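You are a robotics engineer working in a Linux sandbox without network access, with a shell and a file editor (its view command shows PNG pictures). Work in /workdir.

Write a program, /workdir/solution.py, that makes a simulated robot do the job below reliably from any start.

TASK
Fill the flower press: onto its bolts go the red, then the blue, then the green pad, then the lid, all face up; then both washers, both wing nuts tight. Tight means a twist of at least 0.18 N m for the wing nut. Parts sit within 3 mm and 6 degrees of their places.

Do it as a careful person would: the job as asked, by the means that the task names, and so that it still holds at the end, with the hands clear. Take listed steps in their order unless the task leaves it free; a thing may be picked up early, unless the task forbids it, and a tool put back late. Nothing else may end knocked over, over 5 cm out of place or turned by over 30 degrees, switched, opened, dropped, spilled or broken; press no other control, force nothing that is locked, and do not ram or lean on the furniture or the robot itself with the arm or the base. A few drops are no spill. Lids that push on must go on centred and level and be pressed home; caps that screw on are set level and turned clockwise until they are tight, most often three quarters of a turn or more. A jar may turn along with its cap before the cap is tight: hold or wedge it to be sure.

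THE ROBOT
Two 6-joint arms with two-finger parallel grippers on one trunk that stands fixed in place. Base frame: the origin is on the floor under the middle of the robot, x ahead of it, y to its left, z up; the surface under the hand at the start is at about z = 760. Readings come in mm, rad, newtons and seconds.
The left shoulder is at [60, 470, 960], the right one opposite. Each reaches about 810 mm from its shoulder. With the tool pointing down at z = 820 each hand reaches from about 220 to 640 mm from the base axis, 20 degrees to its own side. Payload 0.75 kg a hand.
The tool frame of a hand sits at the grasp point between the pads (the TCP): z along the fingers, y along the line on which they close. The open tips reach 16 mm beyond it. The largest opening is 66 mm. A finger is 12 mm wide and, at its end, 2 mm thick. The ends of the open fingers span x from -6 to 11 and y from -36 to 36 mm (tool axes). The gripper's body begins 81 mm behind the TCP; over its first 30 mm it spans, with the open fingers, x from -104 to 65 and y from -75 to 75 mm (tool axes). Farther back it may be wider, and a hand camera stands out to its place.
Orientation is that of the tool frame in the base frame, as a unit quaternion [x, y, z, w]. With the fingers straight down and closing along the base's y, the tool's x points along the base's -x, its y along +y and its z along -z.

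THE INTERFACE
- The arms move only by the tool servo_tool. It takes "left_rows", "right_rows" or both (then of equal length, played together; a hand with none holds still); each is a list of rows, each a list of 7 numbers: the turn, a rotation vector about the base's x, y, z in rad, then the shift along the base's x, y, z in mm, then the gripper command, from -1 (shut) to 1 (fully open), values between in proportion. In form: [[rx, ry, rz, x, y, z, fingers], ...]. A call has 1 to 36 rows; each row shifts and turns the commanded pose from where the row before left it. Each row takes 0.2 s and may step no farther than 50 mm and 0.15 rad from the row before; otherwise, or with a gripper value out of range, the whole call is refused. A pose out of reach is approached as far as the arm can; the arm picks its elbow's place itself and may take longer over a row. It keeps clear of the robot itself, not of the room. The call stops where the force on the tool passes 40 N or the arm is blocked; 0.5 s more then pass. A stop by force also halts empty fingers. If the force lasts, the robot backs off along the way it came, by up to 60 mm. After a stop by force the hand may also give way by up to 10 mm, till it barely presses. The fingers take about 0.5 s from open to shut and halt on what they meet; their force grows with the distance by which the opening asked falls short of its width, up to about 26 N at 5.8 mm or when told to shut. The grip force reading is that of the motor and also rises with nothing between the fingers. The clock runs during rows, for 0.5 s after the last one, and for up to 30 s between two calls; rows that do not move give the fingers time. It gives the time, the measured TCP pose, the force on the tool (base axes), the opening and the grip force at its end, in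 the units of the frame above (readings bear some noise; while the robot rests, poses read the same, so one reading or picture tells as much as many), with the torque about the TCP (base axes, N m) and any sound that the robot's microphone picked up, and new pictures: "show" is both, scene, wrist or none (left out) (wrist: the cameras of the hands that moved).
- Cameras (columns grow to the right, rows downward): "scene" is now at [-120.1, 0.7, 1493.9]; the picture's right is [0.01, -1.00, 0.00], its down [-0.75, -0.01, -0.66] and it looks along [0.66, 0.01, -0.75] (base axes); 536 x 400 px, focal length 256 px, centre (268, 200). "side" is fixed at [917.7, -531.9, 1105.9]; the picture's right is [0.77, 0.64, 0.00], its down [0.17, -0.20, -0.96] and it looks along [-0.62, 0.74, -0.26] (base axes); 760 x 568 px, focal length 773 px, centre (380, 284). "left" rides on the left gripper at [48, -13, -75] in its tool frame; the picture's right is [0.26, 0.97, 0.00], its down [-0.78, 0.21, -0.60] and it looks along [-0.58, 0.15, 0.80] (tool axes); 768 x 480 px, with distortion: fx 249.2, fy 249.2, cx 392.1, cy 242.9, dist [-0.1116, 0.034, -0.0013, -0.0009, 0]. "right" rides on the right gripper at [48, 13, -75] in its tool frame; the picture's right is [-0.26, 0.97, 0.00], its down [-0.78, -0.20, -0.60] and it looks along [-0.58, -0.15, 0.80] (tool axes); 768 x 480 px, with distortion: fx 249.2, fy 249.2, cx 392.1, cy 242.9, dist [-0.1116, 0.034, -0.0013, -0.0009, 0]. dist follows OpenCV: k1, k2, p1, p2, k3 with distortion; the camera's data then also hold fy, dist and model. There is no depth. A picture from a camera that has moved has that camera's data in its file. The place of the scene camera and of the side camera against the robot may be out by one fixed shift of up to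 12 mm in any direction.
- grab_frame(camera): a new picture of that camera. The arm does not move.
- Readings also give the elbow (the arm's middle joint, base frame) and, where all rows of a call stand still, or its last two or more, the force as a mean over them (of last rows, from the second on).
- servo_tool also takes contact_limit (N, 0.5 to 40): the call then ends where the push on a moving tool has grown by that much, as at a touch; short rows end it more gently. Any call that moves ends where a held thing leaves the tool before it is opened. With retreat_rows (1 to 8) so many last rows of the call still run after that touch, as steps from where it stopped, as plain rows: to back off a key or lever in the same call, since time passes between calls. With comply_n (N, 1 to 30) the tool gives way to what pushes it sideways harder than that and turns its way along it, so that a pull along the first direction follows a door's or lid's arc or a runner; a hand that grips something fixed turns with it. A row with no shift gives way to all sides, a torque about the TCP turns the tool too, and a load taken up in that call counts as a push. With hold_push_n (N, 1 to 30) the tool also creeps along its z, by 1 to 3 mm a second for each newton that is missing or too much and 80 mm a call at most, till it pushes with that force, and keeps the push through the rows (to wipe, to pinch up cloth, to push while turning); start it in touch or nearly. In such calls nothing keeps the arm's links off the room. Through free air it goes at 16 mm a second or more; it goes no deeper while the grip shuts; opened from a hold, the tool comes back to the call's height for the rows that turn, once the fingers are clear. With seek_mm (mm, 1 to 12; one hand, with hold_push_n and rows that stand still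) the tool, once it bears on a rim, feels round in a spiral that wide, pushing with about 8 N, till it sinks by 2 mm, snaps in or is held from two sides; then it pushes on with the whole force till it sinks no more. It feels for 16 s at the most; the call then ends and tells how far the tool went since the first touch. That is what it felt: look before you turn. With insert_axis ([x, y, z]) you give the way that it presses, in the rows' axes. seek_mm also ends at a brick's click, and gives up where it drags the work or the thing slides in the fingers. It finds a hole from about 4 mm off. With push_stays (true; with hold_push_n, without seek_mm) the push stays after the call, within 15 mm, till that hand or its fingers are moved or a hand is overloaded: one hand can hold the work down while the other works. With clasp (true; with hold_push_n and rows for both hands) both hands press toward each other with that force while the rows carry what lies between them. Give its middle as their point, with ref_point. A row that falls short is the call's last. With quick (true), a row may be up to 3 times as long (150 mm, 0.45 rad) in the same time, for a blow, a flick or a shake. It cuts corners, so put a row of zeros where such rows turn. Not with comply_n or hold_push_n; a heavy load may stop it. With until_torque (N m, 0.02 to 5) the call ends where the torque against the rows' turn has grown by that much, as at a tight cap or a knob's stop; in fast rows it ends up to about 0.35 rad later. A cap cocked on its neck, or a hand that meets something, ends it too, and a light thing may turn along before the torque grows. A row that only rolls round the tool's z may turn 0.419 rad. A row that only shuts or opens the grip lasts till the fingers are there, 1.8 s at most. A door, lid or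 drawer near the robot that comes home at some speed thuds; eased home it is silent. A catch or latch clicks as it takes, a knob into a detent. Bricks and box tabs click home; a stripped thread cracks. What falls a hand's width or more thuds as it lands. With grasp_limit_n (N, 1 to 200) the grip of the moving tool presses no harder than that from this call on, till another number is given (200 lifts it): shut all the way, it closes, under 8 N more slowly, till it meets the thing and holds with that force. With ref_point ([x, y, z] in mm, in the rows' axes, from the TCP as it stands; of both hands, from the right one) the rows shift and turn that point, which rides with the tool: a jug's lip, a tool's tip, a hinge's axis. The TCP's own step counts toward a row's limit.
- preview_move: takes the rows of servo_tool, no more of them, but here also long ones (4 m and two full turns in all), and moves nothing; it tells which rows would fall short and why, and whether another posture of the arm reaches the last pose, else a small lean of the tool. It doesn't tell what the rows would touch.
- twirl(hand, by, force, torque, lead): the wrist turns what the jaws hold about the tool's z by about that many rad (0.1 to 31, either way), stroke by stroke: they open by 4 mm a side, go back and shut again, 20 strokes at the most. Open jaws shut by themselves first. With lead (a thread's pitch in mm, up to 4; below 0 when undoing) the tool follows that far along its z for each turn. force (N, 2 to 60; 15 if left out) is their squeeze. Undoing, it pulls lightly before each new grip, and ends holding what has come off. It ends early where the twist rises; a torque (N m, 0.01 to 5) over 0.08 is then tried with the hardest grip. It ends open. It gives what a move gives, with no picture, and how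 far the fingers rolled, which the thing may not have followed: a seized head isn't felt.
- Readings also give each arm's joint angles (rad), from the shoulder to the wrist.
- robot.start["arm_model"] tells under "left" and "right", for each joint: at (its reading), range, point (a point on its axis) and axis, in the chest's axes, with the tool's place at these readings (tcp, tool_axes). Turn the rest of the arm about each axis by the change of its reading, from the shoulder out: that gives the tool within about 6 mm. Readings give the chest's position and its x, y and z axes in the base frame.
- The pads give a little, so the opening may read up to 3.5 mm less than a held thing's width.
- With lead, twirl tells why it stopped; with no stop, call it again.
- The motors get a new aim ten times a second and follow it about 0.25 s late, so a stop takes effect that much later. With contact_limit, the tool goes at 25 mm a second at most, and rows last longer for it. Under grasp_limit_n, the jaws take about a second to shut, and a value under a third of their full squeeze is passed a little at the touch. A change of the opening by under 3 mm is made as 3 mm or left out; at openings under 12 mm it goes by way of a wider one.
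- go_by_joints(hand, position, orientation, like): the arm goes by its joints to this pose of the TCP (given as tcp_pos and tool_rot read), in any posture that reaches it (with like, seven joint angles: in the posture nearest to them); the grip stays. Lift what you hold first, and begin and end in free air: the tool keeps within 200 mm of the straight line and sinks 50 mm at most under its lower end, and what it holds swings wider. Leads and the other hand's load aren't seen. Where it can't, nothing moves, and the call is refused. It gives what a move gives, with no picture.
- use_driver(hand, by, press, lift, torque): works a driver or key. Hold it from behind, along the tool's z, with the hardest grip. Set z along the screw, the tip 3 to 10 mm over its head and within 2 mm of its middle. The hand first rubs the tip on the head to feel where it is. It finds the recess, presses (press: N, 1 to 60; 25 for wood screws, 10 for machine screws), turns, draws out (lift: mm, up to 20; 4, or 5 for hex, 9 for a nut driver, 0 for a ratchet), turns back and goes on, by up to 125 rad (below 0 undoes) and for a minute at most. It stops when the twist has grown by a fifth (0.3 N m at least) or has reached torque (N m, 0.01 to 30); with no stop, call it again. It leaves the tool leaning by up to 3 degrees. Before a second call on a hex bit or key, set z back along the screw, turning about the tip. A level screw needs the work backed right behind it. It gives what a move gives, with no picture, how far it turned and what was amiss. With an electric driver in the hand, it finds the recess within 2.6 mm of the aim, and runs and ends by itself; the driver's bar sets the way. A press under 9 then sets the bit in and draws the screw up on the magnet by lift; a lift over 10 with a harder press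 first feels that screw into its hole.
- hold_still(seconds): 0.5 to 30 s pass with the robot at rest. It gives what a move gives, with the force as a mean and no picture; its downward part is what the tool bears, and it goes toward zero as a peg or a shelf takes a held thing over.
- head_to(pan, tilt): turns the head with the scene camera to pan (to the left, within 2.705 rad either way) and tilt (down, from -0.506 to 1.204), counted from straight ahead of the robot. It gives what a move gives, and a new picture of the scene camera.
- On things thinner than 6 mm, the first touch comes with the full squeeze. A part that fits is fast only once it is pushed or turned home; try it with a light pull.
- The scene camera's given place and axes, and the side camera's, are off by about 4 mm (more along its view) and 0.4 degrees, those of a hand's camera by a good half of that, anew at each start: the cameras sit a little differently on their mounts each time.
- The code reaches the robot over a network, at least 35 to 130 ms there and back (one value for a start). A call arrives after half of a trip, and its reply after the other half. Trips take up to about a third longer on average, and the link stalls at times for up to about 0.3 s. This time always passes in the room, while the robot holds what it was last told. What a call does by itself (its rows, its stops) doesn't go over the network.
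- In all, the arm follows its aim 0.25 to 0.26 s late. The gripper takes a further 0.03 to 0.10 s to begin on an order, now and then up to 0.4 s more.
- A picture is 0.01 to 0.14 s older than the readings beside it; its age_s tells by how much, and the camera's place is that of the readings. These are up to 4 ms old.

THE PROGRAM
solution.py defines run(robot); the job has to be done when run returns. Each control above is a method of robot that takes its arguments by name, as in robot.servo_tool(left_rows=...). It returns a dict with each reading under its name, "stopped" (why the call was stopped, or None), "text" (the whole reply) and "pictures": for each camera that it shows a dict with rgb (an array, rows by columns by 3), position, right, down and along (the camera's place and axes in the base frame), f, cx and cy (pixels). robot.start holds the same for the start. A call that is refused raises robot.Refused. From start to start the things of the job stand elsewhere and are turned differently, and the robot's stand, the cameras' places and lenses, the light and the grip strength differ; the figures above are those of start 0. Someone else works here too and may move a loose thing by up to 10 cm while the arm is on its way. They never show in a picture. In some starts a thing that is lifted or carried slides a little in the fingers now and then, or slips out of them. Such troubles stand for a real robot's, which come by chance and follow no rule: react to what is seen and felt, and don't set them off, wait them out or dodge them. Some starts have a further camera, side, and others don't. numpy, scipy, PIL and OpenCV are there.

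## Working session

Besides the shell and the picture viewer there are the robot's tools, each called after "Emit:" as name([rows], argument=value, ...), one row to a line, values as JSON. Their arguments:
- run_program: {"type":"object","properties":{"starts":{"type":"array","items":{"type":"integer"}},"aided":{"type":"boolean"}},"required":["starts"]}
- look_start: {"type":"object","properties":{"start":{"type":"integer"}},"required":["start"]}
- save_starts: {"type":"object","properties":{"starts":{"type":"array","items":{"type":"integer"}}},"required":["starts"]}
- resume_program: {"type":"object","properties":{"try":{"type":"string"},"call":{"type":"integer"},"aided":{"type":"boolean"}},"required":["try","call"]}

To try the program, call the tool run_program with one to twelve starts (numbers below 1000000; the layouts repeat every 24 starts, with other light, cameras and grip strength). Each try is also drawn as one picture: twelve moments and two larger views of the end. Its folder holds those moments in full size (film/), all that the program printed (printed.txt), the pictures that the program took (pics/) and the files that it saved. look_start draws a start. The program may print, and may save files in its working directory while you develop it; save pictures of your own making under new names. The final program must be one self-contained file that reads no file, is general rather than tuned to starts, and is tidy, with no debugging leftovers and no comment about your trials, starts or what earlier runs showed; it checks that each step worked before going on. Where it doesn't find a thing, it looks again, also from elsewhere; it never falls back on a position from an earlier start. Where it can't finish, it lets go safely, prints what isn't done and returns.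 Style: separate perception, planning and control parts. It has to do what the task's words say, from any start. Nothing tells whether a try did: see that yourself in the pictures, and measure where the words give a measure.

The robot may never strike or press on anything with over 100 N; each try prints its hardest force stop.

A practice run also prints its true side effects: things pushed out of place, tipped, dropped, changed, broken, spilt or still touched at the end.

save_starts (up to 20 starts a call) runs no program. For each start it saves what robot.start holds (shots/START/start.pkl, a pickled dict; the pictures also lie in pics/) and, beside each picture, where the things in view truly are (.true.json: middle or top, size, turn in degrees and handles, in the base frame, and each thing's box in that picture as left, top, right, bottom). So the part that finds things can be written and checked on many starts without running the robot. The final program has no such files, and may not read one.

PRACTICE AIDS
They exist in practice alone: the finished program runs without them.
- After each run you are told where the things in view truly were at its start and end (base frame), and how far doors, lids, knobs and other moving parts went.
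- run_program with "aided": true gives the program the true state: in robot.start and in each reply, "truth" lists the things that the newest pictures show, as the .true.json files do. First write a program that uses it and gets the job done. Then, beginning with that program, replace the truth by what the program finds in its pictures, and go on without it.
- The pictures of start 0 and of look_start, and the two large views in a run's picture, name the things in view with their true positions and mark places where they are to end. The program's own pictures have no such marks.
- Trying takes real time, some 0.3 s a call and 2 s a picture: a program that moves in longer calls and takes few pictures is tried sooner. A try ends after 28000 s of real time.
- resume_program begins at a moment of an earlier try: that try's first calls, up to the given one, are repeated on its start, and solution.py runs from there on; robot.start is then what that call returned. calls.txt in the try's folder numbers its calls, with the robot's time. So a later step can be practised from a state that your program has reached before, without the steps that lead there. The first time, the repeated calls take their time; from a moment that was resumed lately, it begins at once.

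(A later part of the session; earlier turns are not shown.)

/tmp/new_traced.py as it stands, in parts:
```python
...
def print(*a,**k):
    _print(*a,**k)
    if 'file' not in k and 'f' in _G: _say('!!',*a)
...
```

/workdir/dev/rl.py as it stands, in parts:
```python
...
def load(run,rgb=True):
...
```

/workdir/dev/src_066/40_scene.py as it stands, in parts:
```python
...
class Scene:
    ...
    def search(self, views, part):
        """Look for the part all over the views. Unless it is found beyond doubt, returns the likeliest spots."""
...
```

Emit:
run_program(starts=[230,231,232,233,234,235,236,237,238,239,241,242], aided=false)

```text
start 230: the program ran to its end; ended at 1885 s after 968 calls; force stops 0; side effects: none; picture: runs/067_start230/film.png
truly, at the start (base frame, mm): flower press base middle [471.0, 103.0, 794.0], turned -77.0 degrees; poppy pad middle [281.0, 6.0, 777.0], turned -90.0 degrees; cornflower pad middle [361.0, 220.0, 777.0], turned -90.0 degrees; blotter pad middle [283.0, 220.0, 777.0], turned -90.0 degrees; flower press lid middle [359.0, 6.0, 779.0], turned -90.0 degrees; thick washer middle [444.0, 250.0, 763.0], turned -156.0 degrees; thick washer middle [339.0, -178.0, 763.0], turned -81.0 degrees; wing nut middle [535.0, 285.0, 766.0], turned -154.0 degrees; wing nut middle [476.0, -52.0, 766.0], turned -168.0 degrees; drying board middle [321.0, 113.0, 766.0], turned -90.0 degrees; sketch block middle [775.0, 190.0, 764.0], turned -95.0 degrees
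truly, at the end (base frame, mm): flower press base middle [466.0, 107.0, 794.0], turned -78.0 degrees; poppy pad middle [466.0, 106.0, 778.0], turned -78.0 degrees; cornflower pad middle [467.0, 107.0, 787.0], turned 102.0 degrees; blotter pad middle [466.0, 107.0, 796.0], turned 102.0 degrees; flower press lid middle [465.0, 107.0, 807.0], turned -78.0 degrees; thick washer middle [450.0, 180.0, 816.0], turned -158.0 degrees; thick washer middle [482.0, 36.0, 816.0], turned -163.0 degrees; wing nut middle [451.0, 180.0, 829.0], turned -33.0 degrees; wing nut middle [481.0, 35.0, 829.0], turned -114.0 degrees; round brush middle [564.0, -475.0, 775.0], turned 90.0 degrees; drying board middle [321.0, 113.0, 766.0], turned -90.0 degrees
truly, parts that move: sketchbook cover turns from 0 (shut) to 180 (open) degrees: 180 at the start, 180 to 180 on the way, 180 at the end; painted page turns from 0 (shut) to 180 (open) degrees: -0 at the start, -0 to -0 on the way, -0 at the end
Setback in 'tighten the right wing nut': stopped in row 34 (right hand): the held thing left the tool; the commanded pose is now the measured one
The press is filled and both wing nuts are tight.

start 231: the program ran to its end; ended at 2056 s after 1041 calls; force stops 0; side effects: none; picture: runs/067_start231/film.png
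truly, at the start (base frame, mm): flower press base middle [519.0, 52.0, 794.0], turned -96.0 degrees; poppy pad middle [338.0, -45.0, 777.0], turned -90.0 degrees; cornflower pad middle [416.0, 169.0, 777.0], turned -90.0 degrees; blotter pad middle [338.0, 169.0, 777.0], turned -90.0 degrees; flower press lid middle [487.0, -199.0, 766.0], turned -3.0 degrees; thick washer middle [510.0, 191.0, 763.0], turned 158.0 degrees; thick washer middle [385.0, -183.0, 763.0], turned -133.0 degrees; wing nut middle [662.0, 231.0, 766.0], turned -170.0 degrees; wing nut middle [504.0, -140.0, 766.0], turned 6.0 degrees; drying board middle [377.0, 62.0, 766.0], turned -90.0 degrees
truly, at the end (base frame, mm): flower press base middle [519.0, 50.0, 794.0], turned -100.0 degrees; poppy pad middle [519.0, 50.0, 778.0], turned -101.0 degrees; cornflower pad middle [519.0, 50.0, 787.0], turned 79.0 degrees; blotter pad middle [520.0, 50.0, 796.0], turned 80.0 degrees; flower press lid middle [520.0, 50.0, 807.0], turned 80.0 degrees; thick washer middle [533.0, 123.0, 816.0], turned 149.0 degrees; thick washer middle [506.0, -22.0, 816.0], turned 87.0 degrees; wing nut middle [533.0, 123.0, 829.0], turned -100.0 degrees; wing nut middle [506.0, -22.0, 829.0], turned -150.0 degrees; round brush middle [614.0, -525.0, 775.0], turned 90.0 degrees; drying board middle [377.0, 62.0, 766.0], turned -90.0 degrees
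truly, parts that move: sketchbook cover turns from 0 (shut) to 180 (open) degrees: 180 at the start, 180 to 180 on the way, 180 at the end; painted page turns from 0 (shut) to 180 (open) degrees: -0 at the start, -0 to -0 on the way, -0 at the end; top art cabinet drawer slides from 0 (shut) to 415 (open) mm: 0 at the start, 0 to 0 on the way, 0 at the end
Setback in 'put the red pad on': stopped in row 9 (left hand): the held thing left the tool; the commanded pose is now the measured one
The press is filled and both wing nuts are tight.

start 232: the program ran to its end; ended at 4493 s after 1774 calls; force stops 0; side effects: none; picture: runs/067_start232/film.png
truly, at the start (base frame, mm): flower press base middle [465.0, 73.0, 794.0], turned -86.0 degrees; poppy pad middle [280.0, -14.0, 777.0], turned -91.0 degrees; cornflower pad middle [363.0, 198.0, 777.0], turned -91.0 degrees; blotter pad middle [285.0, 200.0, 777.0], turned -91.0 degrees; flower press lid middle [345.0, -84.0, 778.0], turned 91.0 degrees; thick washer middle [449.0, 213.0, 763.0], turned 32.0 degrees; thick washer middle [469.0, -173.0, 763.0], turned -88.0 degrees; wing nut middle [475.0, 279.0, 766.0], turned 97.0 degrees; wing nut middle [428.0, -80.0, 766.0], turned 110.0 degrees; drying board middle [321.0, 92.0, 766.0], turned -91.0 degrees
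truly, at the end (base frame, mm): flower press base middle [462.0, 75.0, 794.0], turned -87.0 degrees; poppy pad middle [462.0, 75.0, 778.0], turned -87.0 degrees; cornflower pad middle [462.0, 75.0, 787.0], turned 93.0 degrees; blotter pad middle [462.0, 75.0, 796.0], turned 93.0 degrees; flower press lid middle [462.0, 74.0, 807.0], turned 92.0 degrees; thick washer middle [459.0, 149.0, 816.0], turned 25.0 degrees; thick washer middle [465.0, 1.0, 816.0], turned -21.0 degrees; wing nut middle [421.0, 219.0, 766.0], turned 163.0 degrees; wing nut middle [428.0, -80.0, 766.0], turned 110.0 degrees; round brush middle [564.0, -475.0, 775.0], turned 90.0 degrees; drying board middle [321.0, 92.0, 766.0], turned -91.0 degrees
truly, parts that move: sketchbook cover turns from 0 (shut) to 180 (open) degrees: 180 at the start, 180 to 180 on the way, 180 at the end; painted page turns from 0 (shut) to 180 (open) degrees: -0 at the start, -0 to -0 on the way, -0 at the end; craft dryer switch slides from 0 (shut) to 12 (open) mm: 0 at the start, 0 to 0 on the way, 0 at the end
Setback in 'stand the wing nuts up': the wing nut is no longer where it was
Setback in 'stand the wing nuts up': the wing nut is not in sight
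Setback in 'stand the wing nuts up': the wing nut is not in sight
Setback in 'stand the wing nuts up': the wing nut is not in sight
Setback in 'stand the wing nuts up': the wing nut is not in sight
Setback in 'stand the wing nuts up': the wing nut is not in sight
Setback in 'stand the wing nuts up': the wing nut is not in sight
Setback in 'stand the wing nuts up': the wing nut is not in sight
Setback in 'stand the wing nuts up': the wing nut is not in sight
Setback in 'stand the wing nuts up': the wing nut is not in sight
Not done: stand the wing nuts up; tighten the right wing nut; tighten the left wing nut; slide the press back to its place

start 233: the program ran to its end; ended at 1670 s after 858 calls; force stops 0; side effects: none; picture: runs/067_start233/film.png
truly, at the start (base frame, mm): flower press base middle [490.0, 60.0, 794.0], turned -93.0 degrees; poppy pad middle [338.0, -45.0, 777.0], turned -90.0 degrees; cornflower pad middle [416.0, 169.0, 777.0], turned -90.0 degrees; blotter pad middle [338.0, 169.0, 777.0], turned -90.0 degrees; flower press lid middle [416.0, -45.0, 779.0], turned -90.0 degrees; thick washer middle [509.0, 208.0, 763.0], turned 74.0 degrees; thick washer middle [507.0, -132.0, 763.0], turned -174.0 degrees; wing nut middle [577.0, 234.0, 766.0], turned 21.0 degrees; wing nut middle [484.0, -203.0, 766.0], turned -23.0 degrees; drying board middle [377.0, 62.0, 766.0], turned -90.0 degrees
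truly, at the end (base frame, mm): flower press base middle [497.0, 64.0, 794.0], turned -93.0 degrees; poppy pad middle [497.0, 64.0, 778.0], turned -93.0 degrees; cornflower pad middle [497.0, 65.0, 787.0], turned 87.0 degrees; blotter pad middle [497.0, 65.0, 796.0], turned 87.0 degrees; flower press lid middle [497.0, 63.0, 807.0], turned -93.0 degrees; thick washer middle [502.0, 138.0, 816.0], turned 82.0 degrees; thick washer middle [494.0, -10.0, 816.0], turned -132.0 degrees; wing nut middle [501.0, 138.0, 829.0], turned 144.0 degrees; wing nut middle [493.0, -10.0, 829.0], turned -147.0 degrees; round brush middle [614.0, -525.0, 775.0], turned 90.0 degrees
truly, parts that move: sketchbook cover turns from 0 (shut) to 180 (open) degrees: 180 at the start, 180 to 180 on the way, 180 at the end; painted page turns from 0 (shut) to 180 (open) degrees: -0 at the start, -0 to -0 on the way, -0 at the end
The press is filled and both wing nuts are tight.

start 234: the program ran to its end; ended at 1800 s after 932 calls; force stops 0; side effects: none; picture: runs/067_start234/film.png
truly, at the start (base frame, mm): flower press base middle [448.0, 72.0, 794.0], turned -78.0 degrees; poppy pad middle [282.0, -65.0, 777.0], turned -89.0 degrees; cornflower pad middle [357.0, 150.0, 777.0], turned -89.0 degrees; blotter pad middle [279.0, 149.0, 777.0], turned -89.0 degrees; flower press lid middle [360.0, -64.0, 779.0], turned -89.0 degrees; thick washer middle [445.0, 199.0, 763.0], turned -75.0 degrees; thick washer middle [401.0, -200.0, 763.0], turned 13.0 degrees; wing nut middle [591.0, 12.0, 766.0], turned 155.0 degrees; wing nut middle [446.0, -96.0, 766.0], turned -15.0 degrees; drying board middle [319.0, 42.0, 766.0], turned -89.0 degrees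; sketch block middle [775.0, 140.0, 764.0], turned -95.0 degrees
truly, at the end (base frame, mm): flower press base middle [449.0, 78.0, 794.0], turned -76.0 degrees; poppy pad middle [449.0, 78.0, 778.0], turned -77.0 degrees; cornflower pad middle [449.0, 77.0, 787.0], turned 104.0 degrees; blotter pad middle [450.0, 77.0, 796.0], turned 104.0 degrees; flower press lid middle [449.0, 78.0, 807.0], turned -76.0 degrees; thick washer middle [431.0, 150.0, 816.0], turned -34.0 degrees; thick washer middle [466.0, 7.0, 816.0], turned 66.0 degrees; wing nut middle [431.0, 150.0, 829.0], turned -31.0 degrees; wing nut middle [466.0, 6.0, 829.0], turned -136.0 degrees; round brush middle [564.0, -525.0, 775.0], turned 90.0 degrees
truly, parts that move: sketchbook cover turns from 0 (shut) to 180 (open) degrees: 180 at the start, 180 to 180 on the way, 180 at the end; painted page turns from 0 (shut) to 180 (open) degrees: -0 at the start, -0 to -0 on the way, -0 at the end
Setback in 'put the right washer on': the washer is no longer where it was
The press is filled and both wing nuts are tight.

start 235: the program ran to its end; ended at 1610 s after 838 calls; force stops 0; side effects: none; picture: runs/067_start235/film.png
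truly, at the start (base frame, mm): flower press base middle [452.0, 117.0, 794.0], turned -81.0 degrees; poppy pad middle [289.0, -25.0, 777.0], turned -90.0 degrees; cornflower pad middle [366.0, 189.0, 777.0], turned -90.0 degrees; blotter pad middle [288.0, 189.0, 777.0], turned -90.0 degrees; flower press lid middle [367.0, -25.0, 779.0], turned -90.0 degrees; thick washer middle [435.0, 255.0, 763.0], turned -80.0 degrees; thick washer middle [427.0, -76.0, 763.0], turned -99.0 degrees; wing nut middle [501.0, 280.0, 766.0], turned -139.0 degrees; wing nut middle [352.0, -168.0, 766.0], turned -31.0 degrees; drying board middle [328.0, 82.0, 766.0], turned -90.0 degrees; sketchbook cover middle [699.0, -240.0, 762.0], turned to 180.0 degrees (shut 0.0, open 180.0); round brush middle [564.0, -475.0, 775.0], turned 90.0 degrees
truly, at the end (base frame, mm): flower press base middle [452.0, 120.0, 794.0], turned -81.0 degrees; poppy pad middle [452.0, 120.0, 778.0], turned -81.0 degrees; cornflower pad middle [453.0, 119.0, 787.0], turned 99.0 degrees; blotter pad middle [452.0, 120.0, 796.0], turned 99.0 degrees; flower press lid middle [453.0, 119.0, 807.0], turned -81.0 degrees; thick washer middle [441.0, 193.0, 816.0], turned -87.0 degrees; thick washer middle [465.0, 47.0, 816.0], turned -150.0 degrees; wing nut middle [441.0, 193.0, 829.0], turned -51.0 degrees; wing nut middle [464.0, 47.0, 829.0], turned -109.0 degrees; round brush middle [564.0, -475.0, 775.0], turned 90.0 degrees; drying board middle [328.0, 82.0, 766.0], turned -90.0 degrees
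truly, parts that move: sketchbook cover turns from 0 (shut) to 180 (open) degrees: 180 at the start, 180 to 180 on the way, 180 at the end; painted page turns from 0 (shut) to 180 (open) degrees: -0 at the start, -0 to -0 on the way, -0 at the end
Setback in 'put the left washer on': the fingers missed the washer
The press is filled and both wing nuts are tight.

start 236: the program ran to its end; ended at 1663 s after 852 calls; force stops 0; side effects: none; picture: runs/067_start236/film.png
truly, at the start (base frame, mm): flower press base middle [442.0, 112.0, 794.0], turned -90.0 degrees; poppy pad middle [280.0, -31.0, 777.0], turned -92.0 degrees; cornflower pad middle [364.0, 181.0, 777.0], turned -92.0 degrees; blotter pad middle [286.0, 183.0, 777.0], turned -92.0 degrees; flower press lid middle [386.0, -134.0, 775.0], turned 89.0 degrees; thick washer middle [431.0, 241.0, 763.0], turned 8.0 degrees; thick washer middle [443.0, -154.0, 763.0], turned -137.0 degrees; wing nut middle [544.0, 128.0, 766.0], turned 124.0 degrees; wing nut middle [452.0, -77.0, 766.0], turned 53.0 degrees; drying board middle [322.0, 75.0, 766.0], turned -92.0 degrees
truly, at the end (base frame, mm): flower press base middle [446.0, 117.0, 794.0], turned -90.0 degrees; poppy pad middle [445.0, 116.0, 778.0], turned -89.0 degrees; cornflower pad middle [445.0, 116.0, 787.0], turned 91.0 degrees; blotter pad middle [445.0, 117.0, 796.0], turned 90.0 degrees; flower press lid middle [445.0, 117.0, 807.0], turned 90.0 degrees; thick washer middle [445.0, 190.0, 816.0], turned 52.0 degrees; thick washer middle [446.0, 43.0, 816.0], turned -52.0 degrees; wing nut middle [445.0, 191.0, 829.0], turned -37.0 degrees; wing nut middle [446.0, 43.0, 829.0], turned -136.0 degrees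; round brush middle [564.0, -475.0, 775.0], turned 90.0 degrees; drying board middle [322.0, 75.0, 766.0], turned -92.0 degrees
truly, parts that move: sketchbook cover turns from 0 (shut) to 180 (open) degrees: 180 at the start, 180 to 180 on the way, 180 at the end; painted page turns from 0 (shut) to 180 (open) degrees: -0 at the start, -0 to -0 on the way, -0 at the end
The press is filled and both wing nuts are tight.

start 237: the program ran to its end; ended at 1920 s after 966 calls; force stops 0; side effects: none; picture: runs/067_start237/film.png
truly, at the start (base frame, mm): flower press base middle [445.0, 69.0, 794.0], turned -99.0 degrees; poppy pad middle [278.0, 6.0, 777.0], turned -91.0 degrees; cornflower pad middle [359.0, 219.0, 777.0], turned -91.0 degrees; blotter pad middle [281.0, 220.0, 777.0], turned -91.0 degrees; flower press lid middle [356.0, 5.0, 779.0], turned -91.0 degrees; thick washer middle [469.0, 213.0, 763.0], turned -102.0 degrees; thick washer middle [460.0, -55.0, 763.0], turned 130.0 degrees; wing nut middle [649.0, 198.0, 766.0], turned -23.0 degrees; wing nut middle [457.0, -127.0, 766.0], turned -129.0 degrees; drying board middle [318.0, 112.0, 766.0], turned -91.0 degrees
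truly, at the end (base frame, mm): flower press base middle [444.0, 75.0, 794.0], turned -100.0 degrees; poppy pad middle [444.0, 74.0, 778.0], turned -100.0 degrees; cornflower pad middle [444.0, 74.0, 787.0], turned 80.0 degrees; blotter pad middle [444.0, 74.0, 796.0], turned 80.0 degrees; flower press lid middle [444.0, 74.0, 807.0], turned -100.0 degrees; thick washer middle [457.0, 147.0, 816.0], turned -107.0 degrees; thick washer middle [432.0, 2.0, 816.0], turned 119.0 degrees; wing nut middle [457.0, 148.0, 829.0], turned -35.0 degrees; wing nut middle [432.0, 2.0, 829.0], turned 32.0 degrees; round brush middle [564.0, -475.0, 775.0], turned 90.0 degrees; drying board middle [318.0, 112.0, 766.0], turned -91.0 degrees
truly, parts that move: sketchbook cover turns from 0 (shut) to 180 (open) degrees: 180 at the start, 180 to 180 on the way, 180 at the end; painted page turns from 0 (shut) to 180 (open) degrees: -0 at the start, -0 to -0 on the way, -0 at the end
Setback in 'stand the wing nuts up': stopped in row 14 (left hand): the held thing left the tool; the commanded pose is now the measured one
Setback in 'tighten the left wing nut': the wing nut has tipped in the fingers
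The press is filled and both wing nuts are tight.

start 238: the program ran to its end; ended at 1610 s after 872 calls; force stops 0; side effects: none; picture: runs/067_start238/film.png
truly, at the start (base frame, mm): flower press base middle [463.0, 115.0, 794.0], turned -91.0 degrees; poppy pad middle [288.0, 5.0, 777.0], turned -90.0 degrees; cornflower pad middle [366.0, 219.0, 777.0], turned -90.0 degrees; blotter pad middle [288.0, 219.0, 777.0], turned -90.0 degrees; flower press lid middle [407.0, -182.0, 766.0], turned 159.0 degrees; thick washer middle [468.0, 246.0, 763.0], turned -94.0 degrees; thick washer middle [424.0, -3.0, 763.0], turned -82.0 degrees; wing nut middle [579.0, 265.0, 766.0], turned 13.0 degrees; wing nut middle [462.0, -60.0, 766.0], turned -89.0 degrees; drying board middle [327.0, 112.0, 766.0], turned -90.0 degrees
truly, at the end (base frame, mm): flower press base middle [458.0, 114.0, 794.0], turned -92.0 degrees; poppy pad middle [458.0, 113.0, 778.0], turned -92.0 degrees; cornflower pad middle [458.0, 113.0, 787.0], turned 88.0 degrees; blotter pad middle [458.0, 113.0, 796.0], turned 88.0 degrees; flower press lid middle [458.0, 114.0, 807.0], turned 88.0 degrees; thick washer middle [460.0, 188.0, 816.0], turned -55.0 degrees; thick washer middle [456.0, 40.0, 816.0], turned -128.0 degrees; wing nut middle [460.0, 188.0, 829.0], turned 146.0 degrees; wing nut middle [455.0, 40.0, 829.0], turned -139.0 degrees; drying board middle [327.0, 112.0, 766.0], turned -90.0 degrees; round brush middle [564.0, -475.0, 775.0], turned 90.0 degrees
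truly, parts that move: sketchbook cover turns from 0 (shut) to 180 (open) degrees: 180 at the start, 180 to 180 on the way, 180 at the end; painted page turns from 0 (shut) to 180 (open) degrees: -0 at the start, -0 to -0 on the way, -0 at the end
The press is filled and both wing nuts are tight.

start 239: the program ran to its end; ended at 1556 s after 824 calls; force stops 0; side effects: none; picture: runs/067_start239/film.png
truly, at the start (base frame, mm): flower press base middle [465.0, 71.0, 794.0], turned -82.0 degrees; poppy pad middle [292.0, -66.0, 777.0], turned -91.0 degrees; cornflower pad middle [372.0, 148.0, 777.0], turned -91.0 degrees; blotter pad middle [294.0, 148.0, 777.0], turned -91.0 degrees; flower press lid middle [370.0, -66.0, 779.0], turned -91.0 degrees; thick washer middle [454.0, 192.0, 763.0], turned -103.0 degrees; thick washer middle [473.0, -116.0, 763.0], turned -172.0 degrees; wing nut middle [590.0, 296.0, 766.0], turned -79.0 degrees; wing nut middle [470.0, -200.0, 766.0], turned -178.0 degrees; drying board middle [332.0, 41.0, 766.0], turned -91.0 degrees; sketch block middle [775.0, 190.0, 764.0], turned -95.0 degrees
truly, at the end (base frame, mm): flower press base middle [466.0, 74.0, 794.0], turned -82.0 degrees; poppy pad middle [466.0, 74.0, 778.0], turned -82.0 degrees; cornflower pad middle [467.0, 75.0, 787.0], turned 99.0 degrees; blotter pad middle [467.0, 74.0, 796.0], turned 99.0 degrees; flower press lid middle [466.0, 75.0, 807.0], turned -81.0 degrees; thick washer middle [456.0, 147.0, 816.0], turned -61.0 degrees; thick washer middle [477.0, 2.0, 816.0], turned 165.0 degrees; wing nut middle [456.0, 147.0, 829.0], turned -92.0 degrees; wing nut middle [477.0, 1.0, 829.0], turned 66.0 degrees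; round brush middle [564.0, -475.0, 775.0], turned 90.0 degrees
truly, parts that move: sketchbook cover turns from 0 (shut) to 180 (open) degrees: 180 at the start, 180 to 180 on the way, 180 at the end; painted page turns from 0 (shut) to 180 (open) degrees: -0 at the start, -0 to -0 on the way, -0 at the end; top art cabinet drawer slides from 0 (shut) to 415 (open) mm: 0 at the start, 0 to 0 on the way, 0 at the end
The press is filled and both wing nuts are tight.

start 241: the program ran to its end; ended at 1505 s after 803 calls; force stops 0; side effects: none; picture: runs/067_start241/film.png
truly, at the start (base frame, mm): flower press base middle [460.0, 101.0, 794.0], turned -90.0 degrees; poppy pad middle [293.0, -7.0, 777.0], turned -93.0 degrees; cornflower pad middle [383.0, 202.0, 777.0], turned -93.0 degrees; blotter pad middle [305.0, 207.0, 777.0], turned -93.0 degrees; flower press lid middle [370.0, -90.0, 777.0], turned -81.0 degrees; thick washer middle [479.0, 252.0, 763.0], turned -89.0 degrees; thick washer middle [453.0, -56.0, 763.0], turned -116.0 degrees; wing nut middle [488.0, 269.0, 766.0], turned 159.0 degrees; wing nut middle [465.0, -110.0, 766.0], turned -2.0 degrees; drying board middle [338.0, 98.0, 766.0], turned -93.0 degrees
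truly, at the end (base frame, mm): flower press base middle [458.0, 105.0, 794.0], turned -91.0 degrees; poppy pad middle [458.0, 104.0, 778.0], turned -91.0 degrees; cornflower pad middle [459.0, 104.0, 787.0], turned 89.0 degrees; blotter pad middle [459.0, 105.0, 796.0], turned 89.0 degrees; flower press lid middle [458.0, 105.0, 807.0], turned -91.0 degrees; thick washer middle [460.0, 178.0, 816.0], turned -165.0 degrees; thick washer middle [457.0, 31.0, 816.0], turned -69.0 degrees; wing nut middle [459.0, 179.0, 829.0], turned -51.0 degrees; wing nut middle [457.0, 31.0, 829.0], turned -146.0 degrees; round brush middle [564.0, -475.0, 775.0], turned 90.0 degrees; drying board middle [339.0, 98.0, 766.0], turned -93.0 degrees
truly, parts that move: sketchbook cover turns from 0 (shut) to 180 (open) degrees: 180 at the start, 180 to 180 on the way, 180 at the end; painted page turns from 0 (shut) to 180 (open) degrees: -0 at the start, -0 to -0 on the way, -0 at the end
The press is filled and both wing nuts are tight.

start 242: the program ran to its end; ended at 1623 s after 831 calls; force stops 0; side effects: none; picture: runs/067_start242/film.png
truly, at the start (base frame, mm): flower press base middle [492.0, 62.0, 794.0], turned -90.0 degrees; poppy pad middle [338.0, -45.0, 777.0], turned -90.0 degrees; cornflower pad middle [416.0, 169.0, 777.0], turned -90.0 degrees; blotter pad middle [338.0, 169.0, 777.0], turned -90.0 degrees; flower press lid middle [496.0, -210.0, 766.0], turned -84.0 degrees; thick washer middle [521.0, 202.0, 763.0], turned -75.0 degrees; thick washer middle [426.0, -203.0, 763.0], turned 66.0 degrees; wing nut middle [666.0, 52.0, 766.0], turned -43.0 degrees; wing nut middle [516.0, -56.0, 766.0], turned -30.0 degrees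; drying board middle [377.0, 62.0, 766.0], turned -90.0 degrees
truly, at the end (base frame, mm): flower press base middle [491.0, 65.0, 794.0], turned -90.0 degrees; poppy pad middle [491.0, 65.0, 778.0], turned -90.0 degrees; cornflower pad middle [492.0, 65.0, 787.0], turned 91.0 degrees; blotter pad middle [491.0, 65.0, 796.0], turned 90.0 degrees; flower press lid middle [492.0, 65.0, 807.0], turned -90.0 degrees; thick washer middle [490.0, 139.0, 816.0], turned -88.0 degrees; thick washer middle [493.0, -9.0, 816.0], turned -83.0 degrees; wing nut middle [491.0, 139.0, 829.0], turned -56.0 degrees; wing nut middle [492.0, -9.0, 829.0], turned -154.0 degrees; round brush middle [614.0, -525.0, 775.0], turned 90.0 degrees
truly, parts that move: sketchbook cover turns from 0 (shut) to 180 (open) degrees: 180 at the start, 180 to 180 on the way, 180 at the end; painted page turns from 0 (shut) to 180 (open) degrees: -0 at the start, -0 to -0 on the way, -0 at the end
The press is filled and both wing nuts are tight.
```

```bash
cd /workdir; ls runs/067_start232 | head; ls runs/067_start232/pics | grep -c png; python3 - <<'E'
import glob,re,json
fs=sorted(glob.glob('runs/067_start232/pics/*.png'),key=lambda f:int(re.search(r'/(\d+)_[a-z]+\.png',f)[1]))
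print(' '.join(f.split('/')[-1][:-4] for f in fs[:150]))
print(json.load(open(fs[100][:-3]+'json')))
E
```

```text
calls.txt
film
film.png
pics
printed.txt
solution.py
524
000_scene 000_left 000_right 000_side 007_left 011_left 015_left 018_left 022_left 026_left 032_right 035_right 039_right 043_right 046_right 050_right 054_right 058_right 062_right 066_right 070_right 076_left 080_left 083_left 087_left 091_left 096_right 100_right 103_right 110_left 114_left 124_left 127_left 136_left 139_left 145_left 150_left 153_left 165_left 168_left 175_left 181_left 190_left 197_left 200_left 205_left 210_left 213_left 226_left 229_left 240_left 252_left 255_left 260_left 265_left 268_left 276_left 280_left 291_left 294_left 301_left 306_left 309_left 320_left 323_left 337_left 350_left 366_left 369_left 375_left 381_right 385_right 395_right 398_right 408_right 411_right 417_right 423_left 427_left 430_left 436_left 439_left 442_left 446_left 449_left 452_left 455_left 458_left 461_left 464_left 467_left 471_left 476_right 479_right 482_right 485_right 488_right 491_right 496_left 499_left 502_left 506_right 509_right 512_right 516_right 519_right 522_right 526_left 529_left 532_left 535_left 538_left 541_left 546_right 549_right 552_right 555_right 558_right 561_right 566_left 569_left 572_left 576_right 579_right 582_right 586_right 589_right 592_right 595_right 598_right 601_right 606_left 609_left 612_left 615_left 618_left 621_left 624_left 627_left 630_left 635_right 638_right 641_right 644_right 647_right 650_right 653_right 656_right 660_right 663_right
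{'position': [332.5, 350.8, 951.5], 'right': [0.9976, 0.058, -0.0386], 'down': [0.0695, -0.7976, 0.5992], 'along': [0.004, -0.6004, -0.7997], 'f': 249.2, 'cx': 392.1, 'cy': 242.9, 'fy': 249.2, 'dist': [-0.1116, 0.034, -0.0013, -0.0009, 0], 'model': 'radial', 'age_s': 0.077}
```

View /workdir/runs/067_start232/film.png

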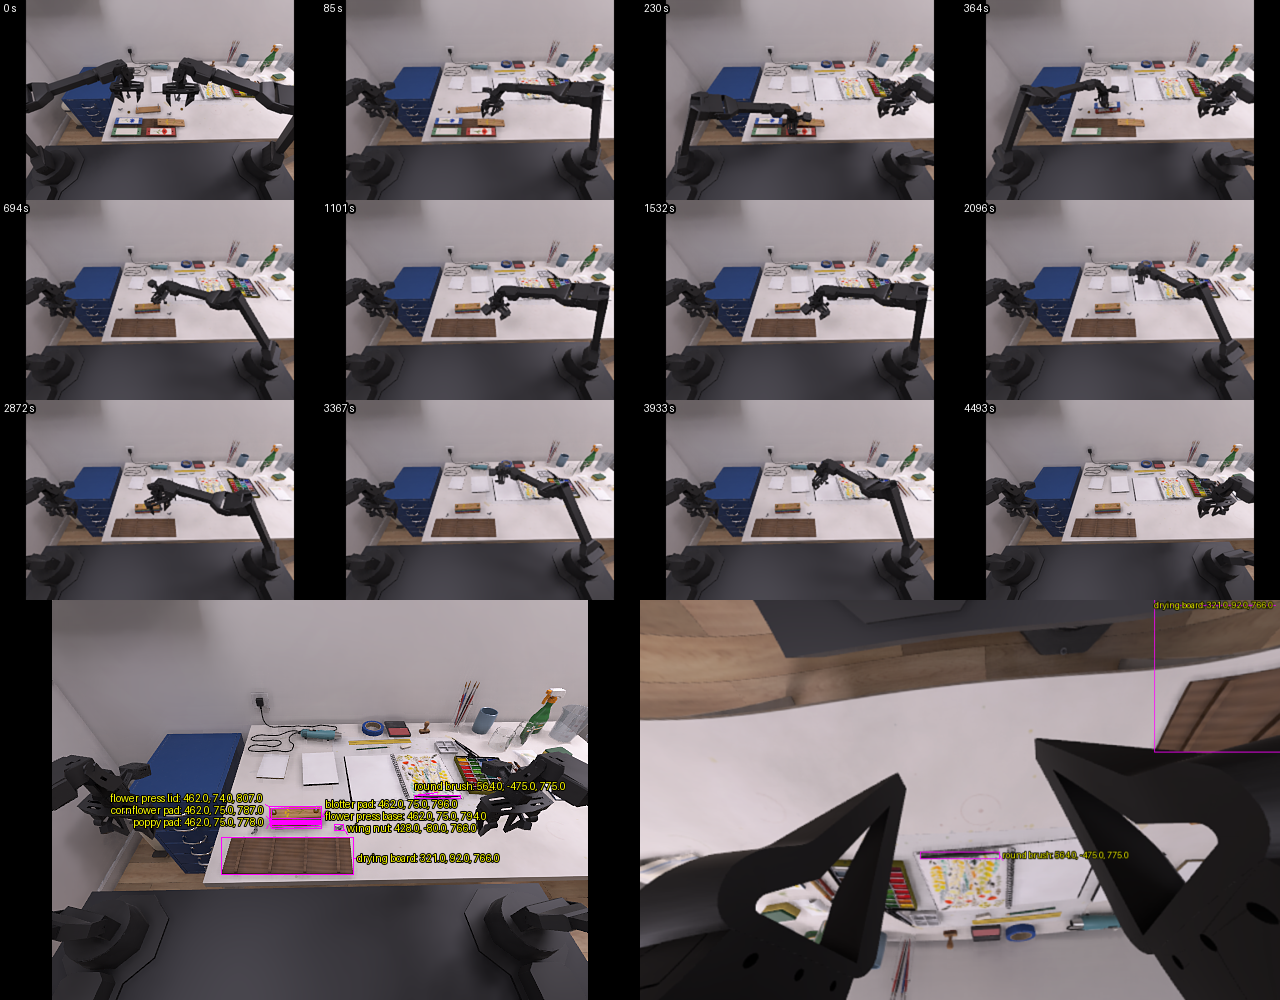

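```bash
cd /workdir && md5sum solution.py dev/solution_067.py && wc -l solution.py src/* && ls runs | tail -15
```

```text
94b3f8572237bd1aa84f5aa9d3bfffe4  solution.py
94b3f8572237bd1aa84f5aa9d3bfffe4  dev/solution_067.py
  2902 solution.py
    21 src/00_head.py
   112 src/10_geometry.py
    75 src/15_kinematics.py
   409 src/20_shapes.py
   358 src/30_pictures.py
   138 src/35_filter.py
   374 src/40_scene.py
   130 src/45_planning.py
   338 src/46_planner.py
   200 src/50_control.py
   144 src/60_looking.py
   395 src/65_handling.py
   208 src/70_job.py
  5804 total
066_start341
066_start356
066_start366
067_start230
067_start231
067_start232
067_start233
067_start234
067_start235
067_start236
067_start237
067_start238
067_start239
067_start241
067_start242
```

```bash
cd /workdir && cat src/60_looking.py
```

```text
# ======================================================================================
# Control 2: moving about and looking
# ======================================================================================

PARK = {side: pose((250, 430 * sign, 1000), hand_axes(-10 * DEG * sign)) for side, sign in OUTWARD.items()}
SWEEP = {"left": [(330, 190), (330, 0), (470, 30), (470, 220), (620, 230), (620, 40)],
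         "right": [(330, -30), (330, -230), (470, -260), (470, -80), (600, -120), (600, -280)]}


class Lookout:
    """Moves the hands through free air and finds things with their cameras."""

    def __init__(self, robot):
        self.robot = robot
        self.arms = {side: Arm(robot, side, self._read) for side in SIDES}
        self.cameras = {side: HandCamera(robot.start, side) for side in SIDES}
        self.scene = Scene({side: arm.kin for side, arm in self.arms.items()}, self.cameras)
        self.planner = Planner(self.scene, self.arms)

    def _read(self, reply):
        for arm in self.arms.values():
            arm.read(reply)

    def pause(self):
        self._read(self.robot.hold_still(seconds=0.5))

    def _take_route(self, arm, tool, floor):
        for _ in range(2):
            if arm.adrift:
                arm.reset_aim()
            arm.glide(*self.planner.route(arm, tool, floor), speed=120 if arm.load else 180)
            if not arm.adrift:
                break

    def park(self, arm):
        if flat_distance(arm.tool[:3, 3], PARK[arm.side][:3, 3]) > 60:
            self._take_route(arm, PARK[arm.side], OVERHEAD)

    def travel(self, arm, tool, floor=0.0):
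        if not self.planner.other(arm).holds_press:
            self.park(self.planner.other(arm))
        self._take_route(arm, tool, floor)

    def go_straight(self, arm, tool, speed=60, learn=True):
        arm.glide(self.planner.line(arm, arm.tool, tool), speed=speed, learn=learn)

    def look(self, arm):
        self.pause()
        raw = self.robot.grab_frame(camera=arm.side)["pictures"][arm.side]["rgb"]
        in_the_way = [self.planner.other_hand(arm)]
        if arm.load:
            in_the_way.append((arm.load.part.shape, arm.tool @ arm.load.hold))
        view = View(raw, self.cameras[arm.side], arm.q, arm.opening, in_the_way)
        self.scene.estimator.begin(view)
        return view

    def views_from(self, arm, tools):
        for tool in tools:
            if tool is not None:
                self.travel(arm, tool, OVERHEAD)
                arm.open_to(FULL_OPENING)
                yield self.look(arm)

    # ---- The whole table

    def sweep(self, arm, variant):
        """Views of the arm's half of the table; each variant looks from other places."""
        shift = 35 * circle(5)[variant % 5] * bool(variant)
        axes = hand_axes(-25 * DEG * OUTWARD[arm.side] * (variant % 4))
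        return self.views_from(arm, (self.planner.viewpoint(arm, self.cameras[arm.side], shift + (*point, TABLE_Z), 240, axes)
                                     for point in SWEEP[arm.side]))

    def _twisted_views(self, arm):
        """Views of a pad and of the press with the wrist turned and bent every way, which tell its errors apart."""
        scene, sign = self.scene, OUTWARD[arm.side]
        pad = min(scene.known(scene.press), key=lambda part: flat_distance(part.middle, (scene.press.middle + arm.kin.shoulder) / 2))
        for part, azimuth, lean, roll in ((pad, -120, 0, 0), (pad, -120, 25, -90), (pad, 50, 25, 30), (pad, 50, 0, 0),
                                          (scene.press, -20, 30, 0)):
            axes = hand_axes(azimuth * sign * DEG, lean * DEG, roll * sign * DEG)
            yield from self.views_from(arm, [self.planner.viewpoint(arm, self.cameras[arm.side], part.middle, 195, axes)])

    def survey(self, variant):
        """Learn the errors of both arms and find the parts."""
        scene, views = self.scene, []
        scene.forget()
        left, right = self.arms.values()
        for arm in (left, right):
            swept = list(self.sweep(arm, variant))
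            scene.estimator.absorb_fingers(swept)
            views += map(scene.study, swept)
        if scene.press.pose is None or len(scene.known()) < 2:
            raise Setback("the press or the pads are not in sight")
        for arm in (right, left):
            views += map(scene.study, self._twisted_views(arm))
        if not scene.restudy(views):
            raise Setback("the views don't agree")
        scene.map_table(views)
        for part in (*scene.pads, scene.lid, *scene.washers, *scene.nuts):
            if not part.sure:
                self._examine_spots(views, part, 2)
        scene.map_table([])

    # ---- One part

    def _close_views(self, part, point, low):
        """Three close views of a place."""
        for arm in sorted(self.arms.values(), key=lambda arm: flat_distance(point, arm.kin.shoulder)
                          + 0.3 * flat_distance(point, arm.tool[:3, 3])):
            tools = self.planner.close_viewpoints(arm, self.cameras[arm.side], part, point, low)[:3]
            if tools and not arm.holds_press:
                return list(self.views_from(arm, sorted(tools, key=lambda T: arm.kin.solve(T)[5] * np.sign(-arm.q[5]))))
        return []

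    def inspect(self, part, point):
        """Look for the part at a place, and for a small one also from low down if in doubt. Returns the first views."""
        views = self._close_views(part, point, low=False)
        hint = self.scene.identify(views, part, point)
        if hint is not None and part.shape.small and self.scene.on_table(hint + 45 * circle(8)).mean() > 0.7:
            self.scene.identify(self._close_views(part, hint, low=True), part, hint)
        return views

    def _examine_spots(self, views, part, count):
        """Search the views; unless that is conclusive, look closely at the likeliest spots."""
        for spot in self.scene.search(views, part)[:count]:
            if not part.sure:
                self.inspect(part, spot)
        return part.sure

    def locate(self, part):
        """Make sure of the part's place: where it was, then near there, then all over the table."""
        if part.sure:
            return
        point = part.trail if part.pose is None else part.middle
        if point is not None:
            views = self.inspect(part, point)
            if part.sure or self._examine_spots(views, part, 1):
                return
        for variant in (1, 2):
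            views = [view for arm in self.arms.values() if not arm.holds_press for view in self.sweep(arm, variant)]
            if self._examine_spots(views, part, 3):
                return
        raise Setback("the %s is not in sight" % part.name)
```

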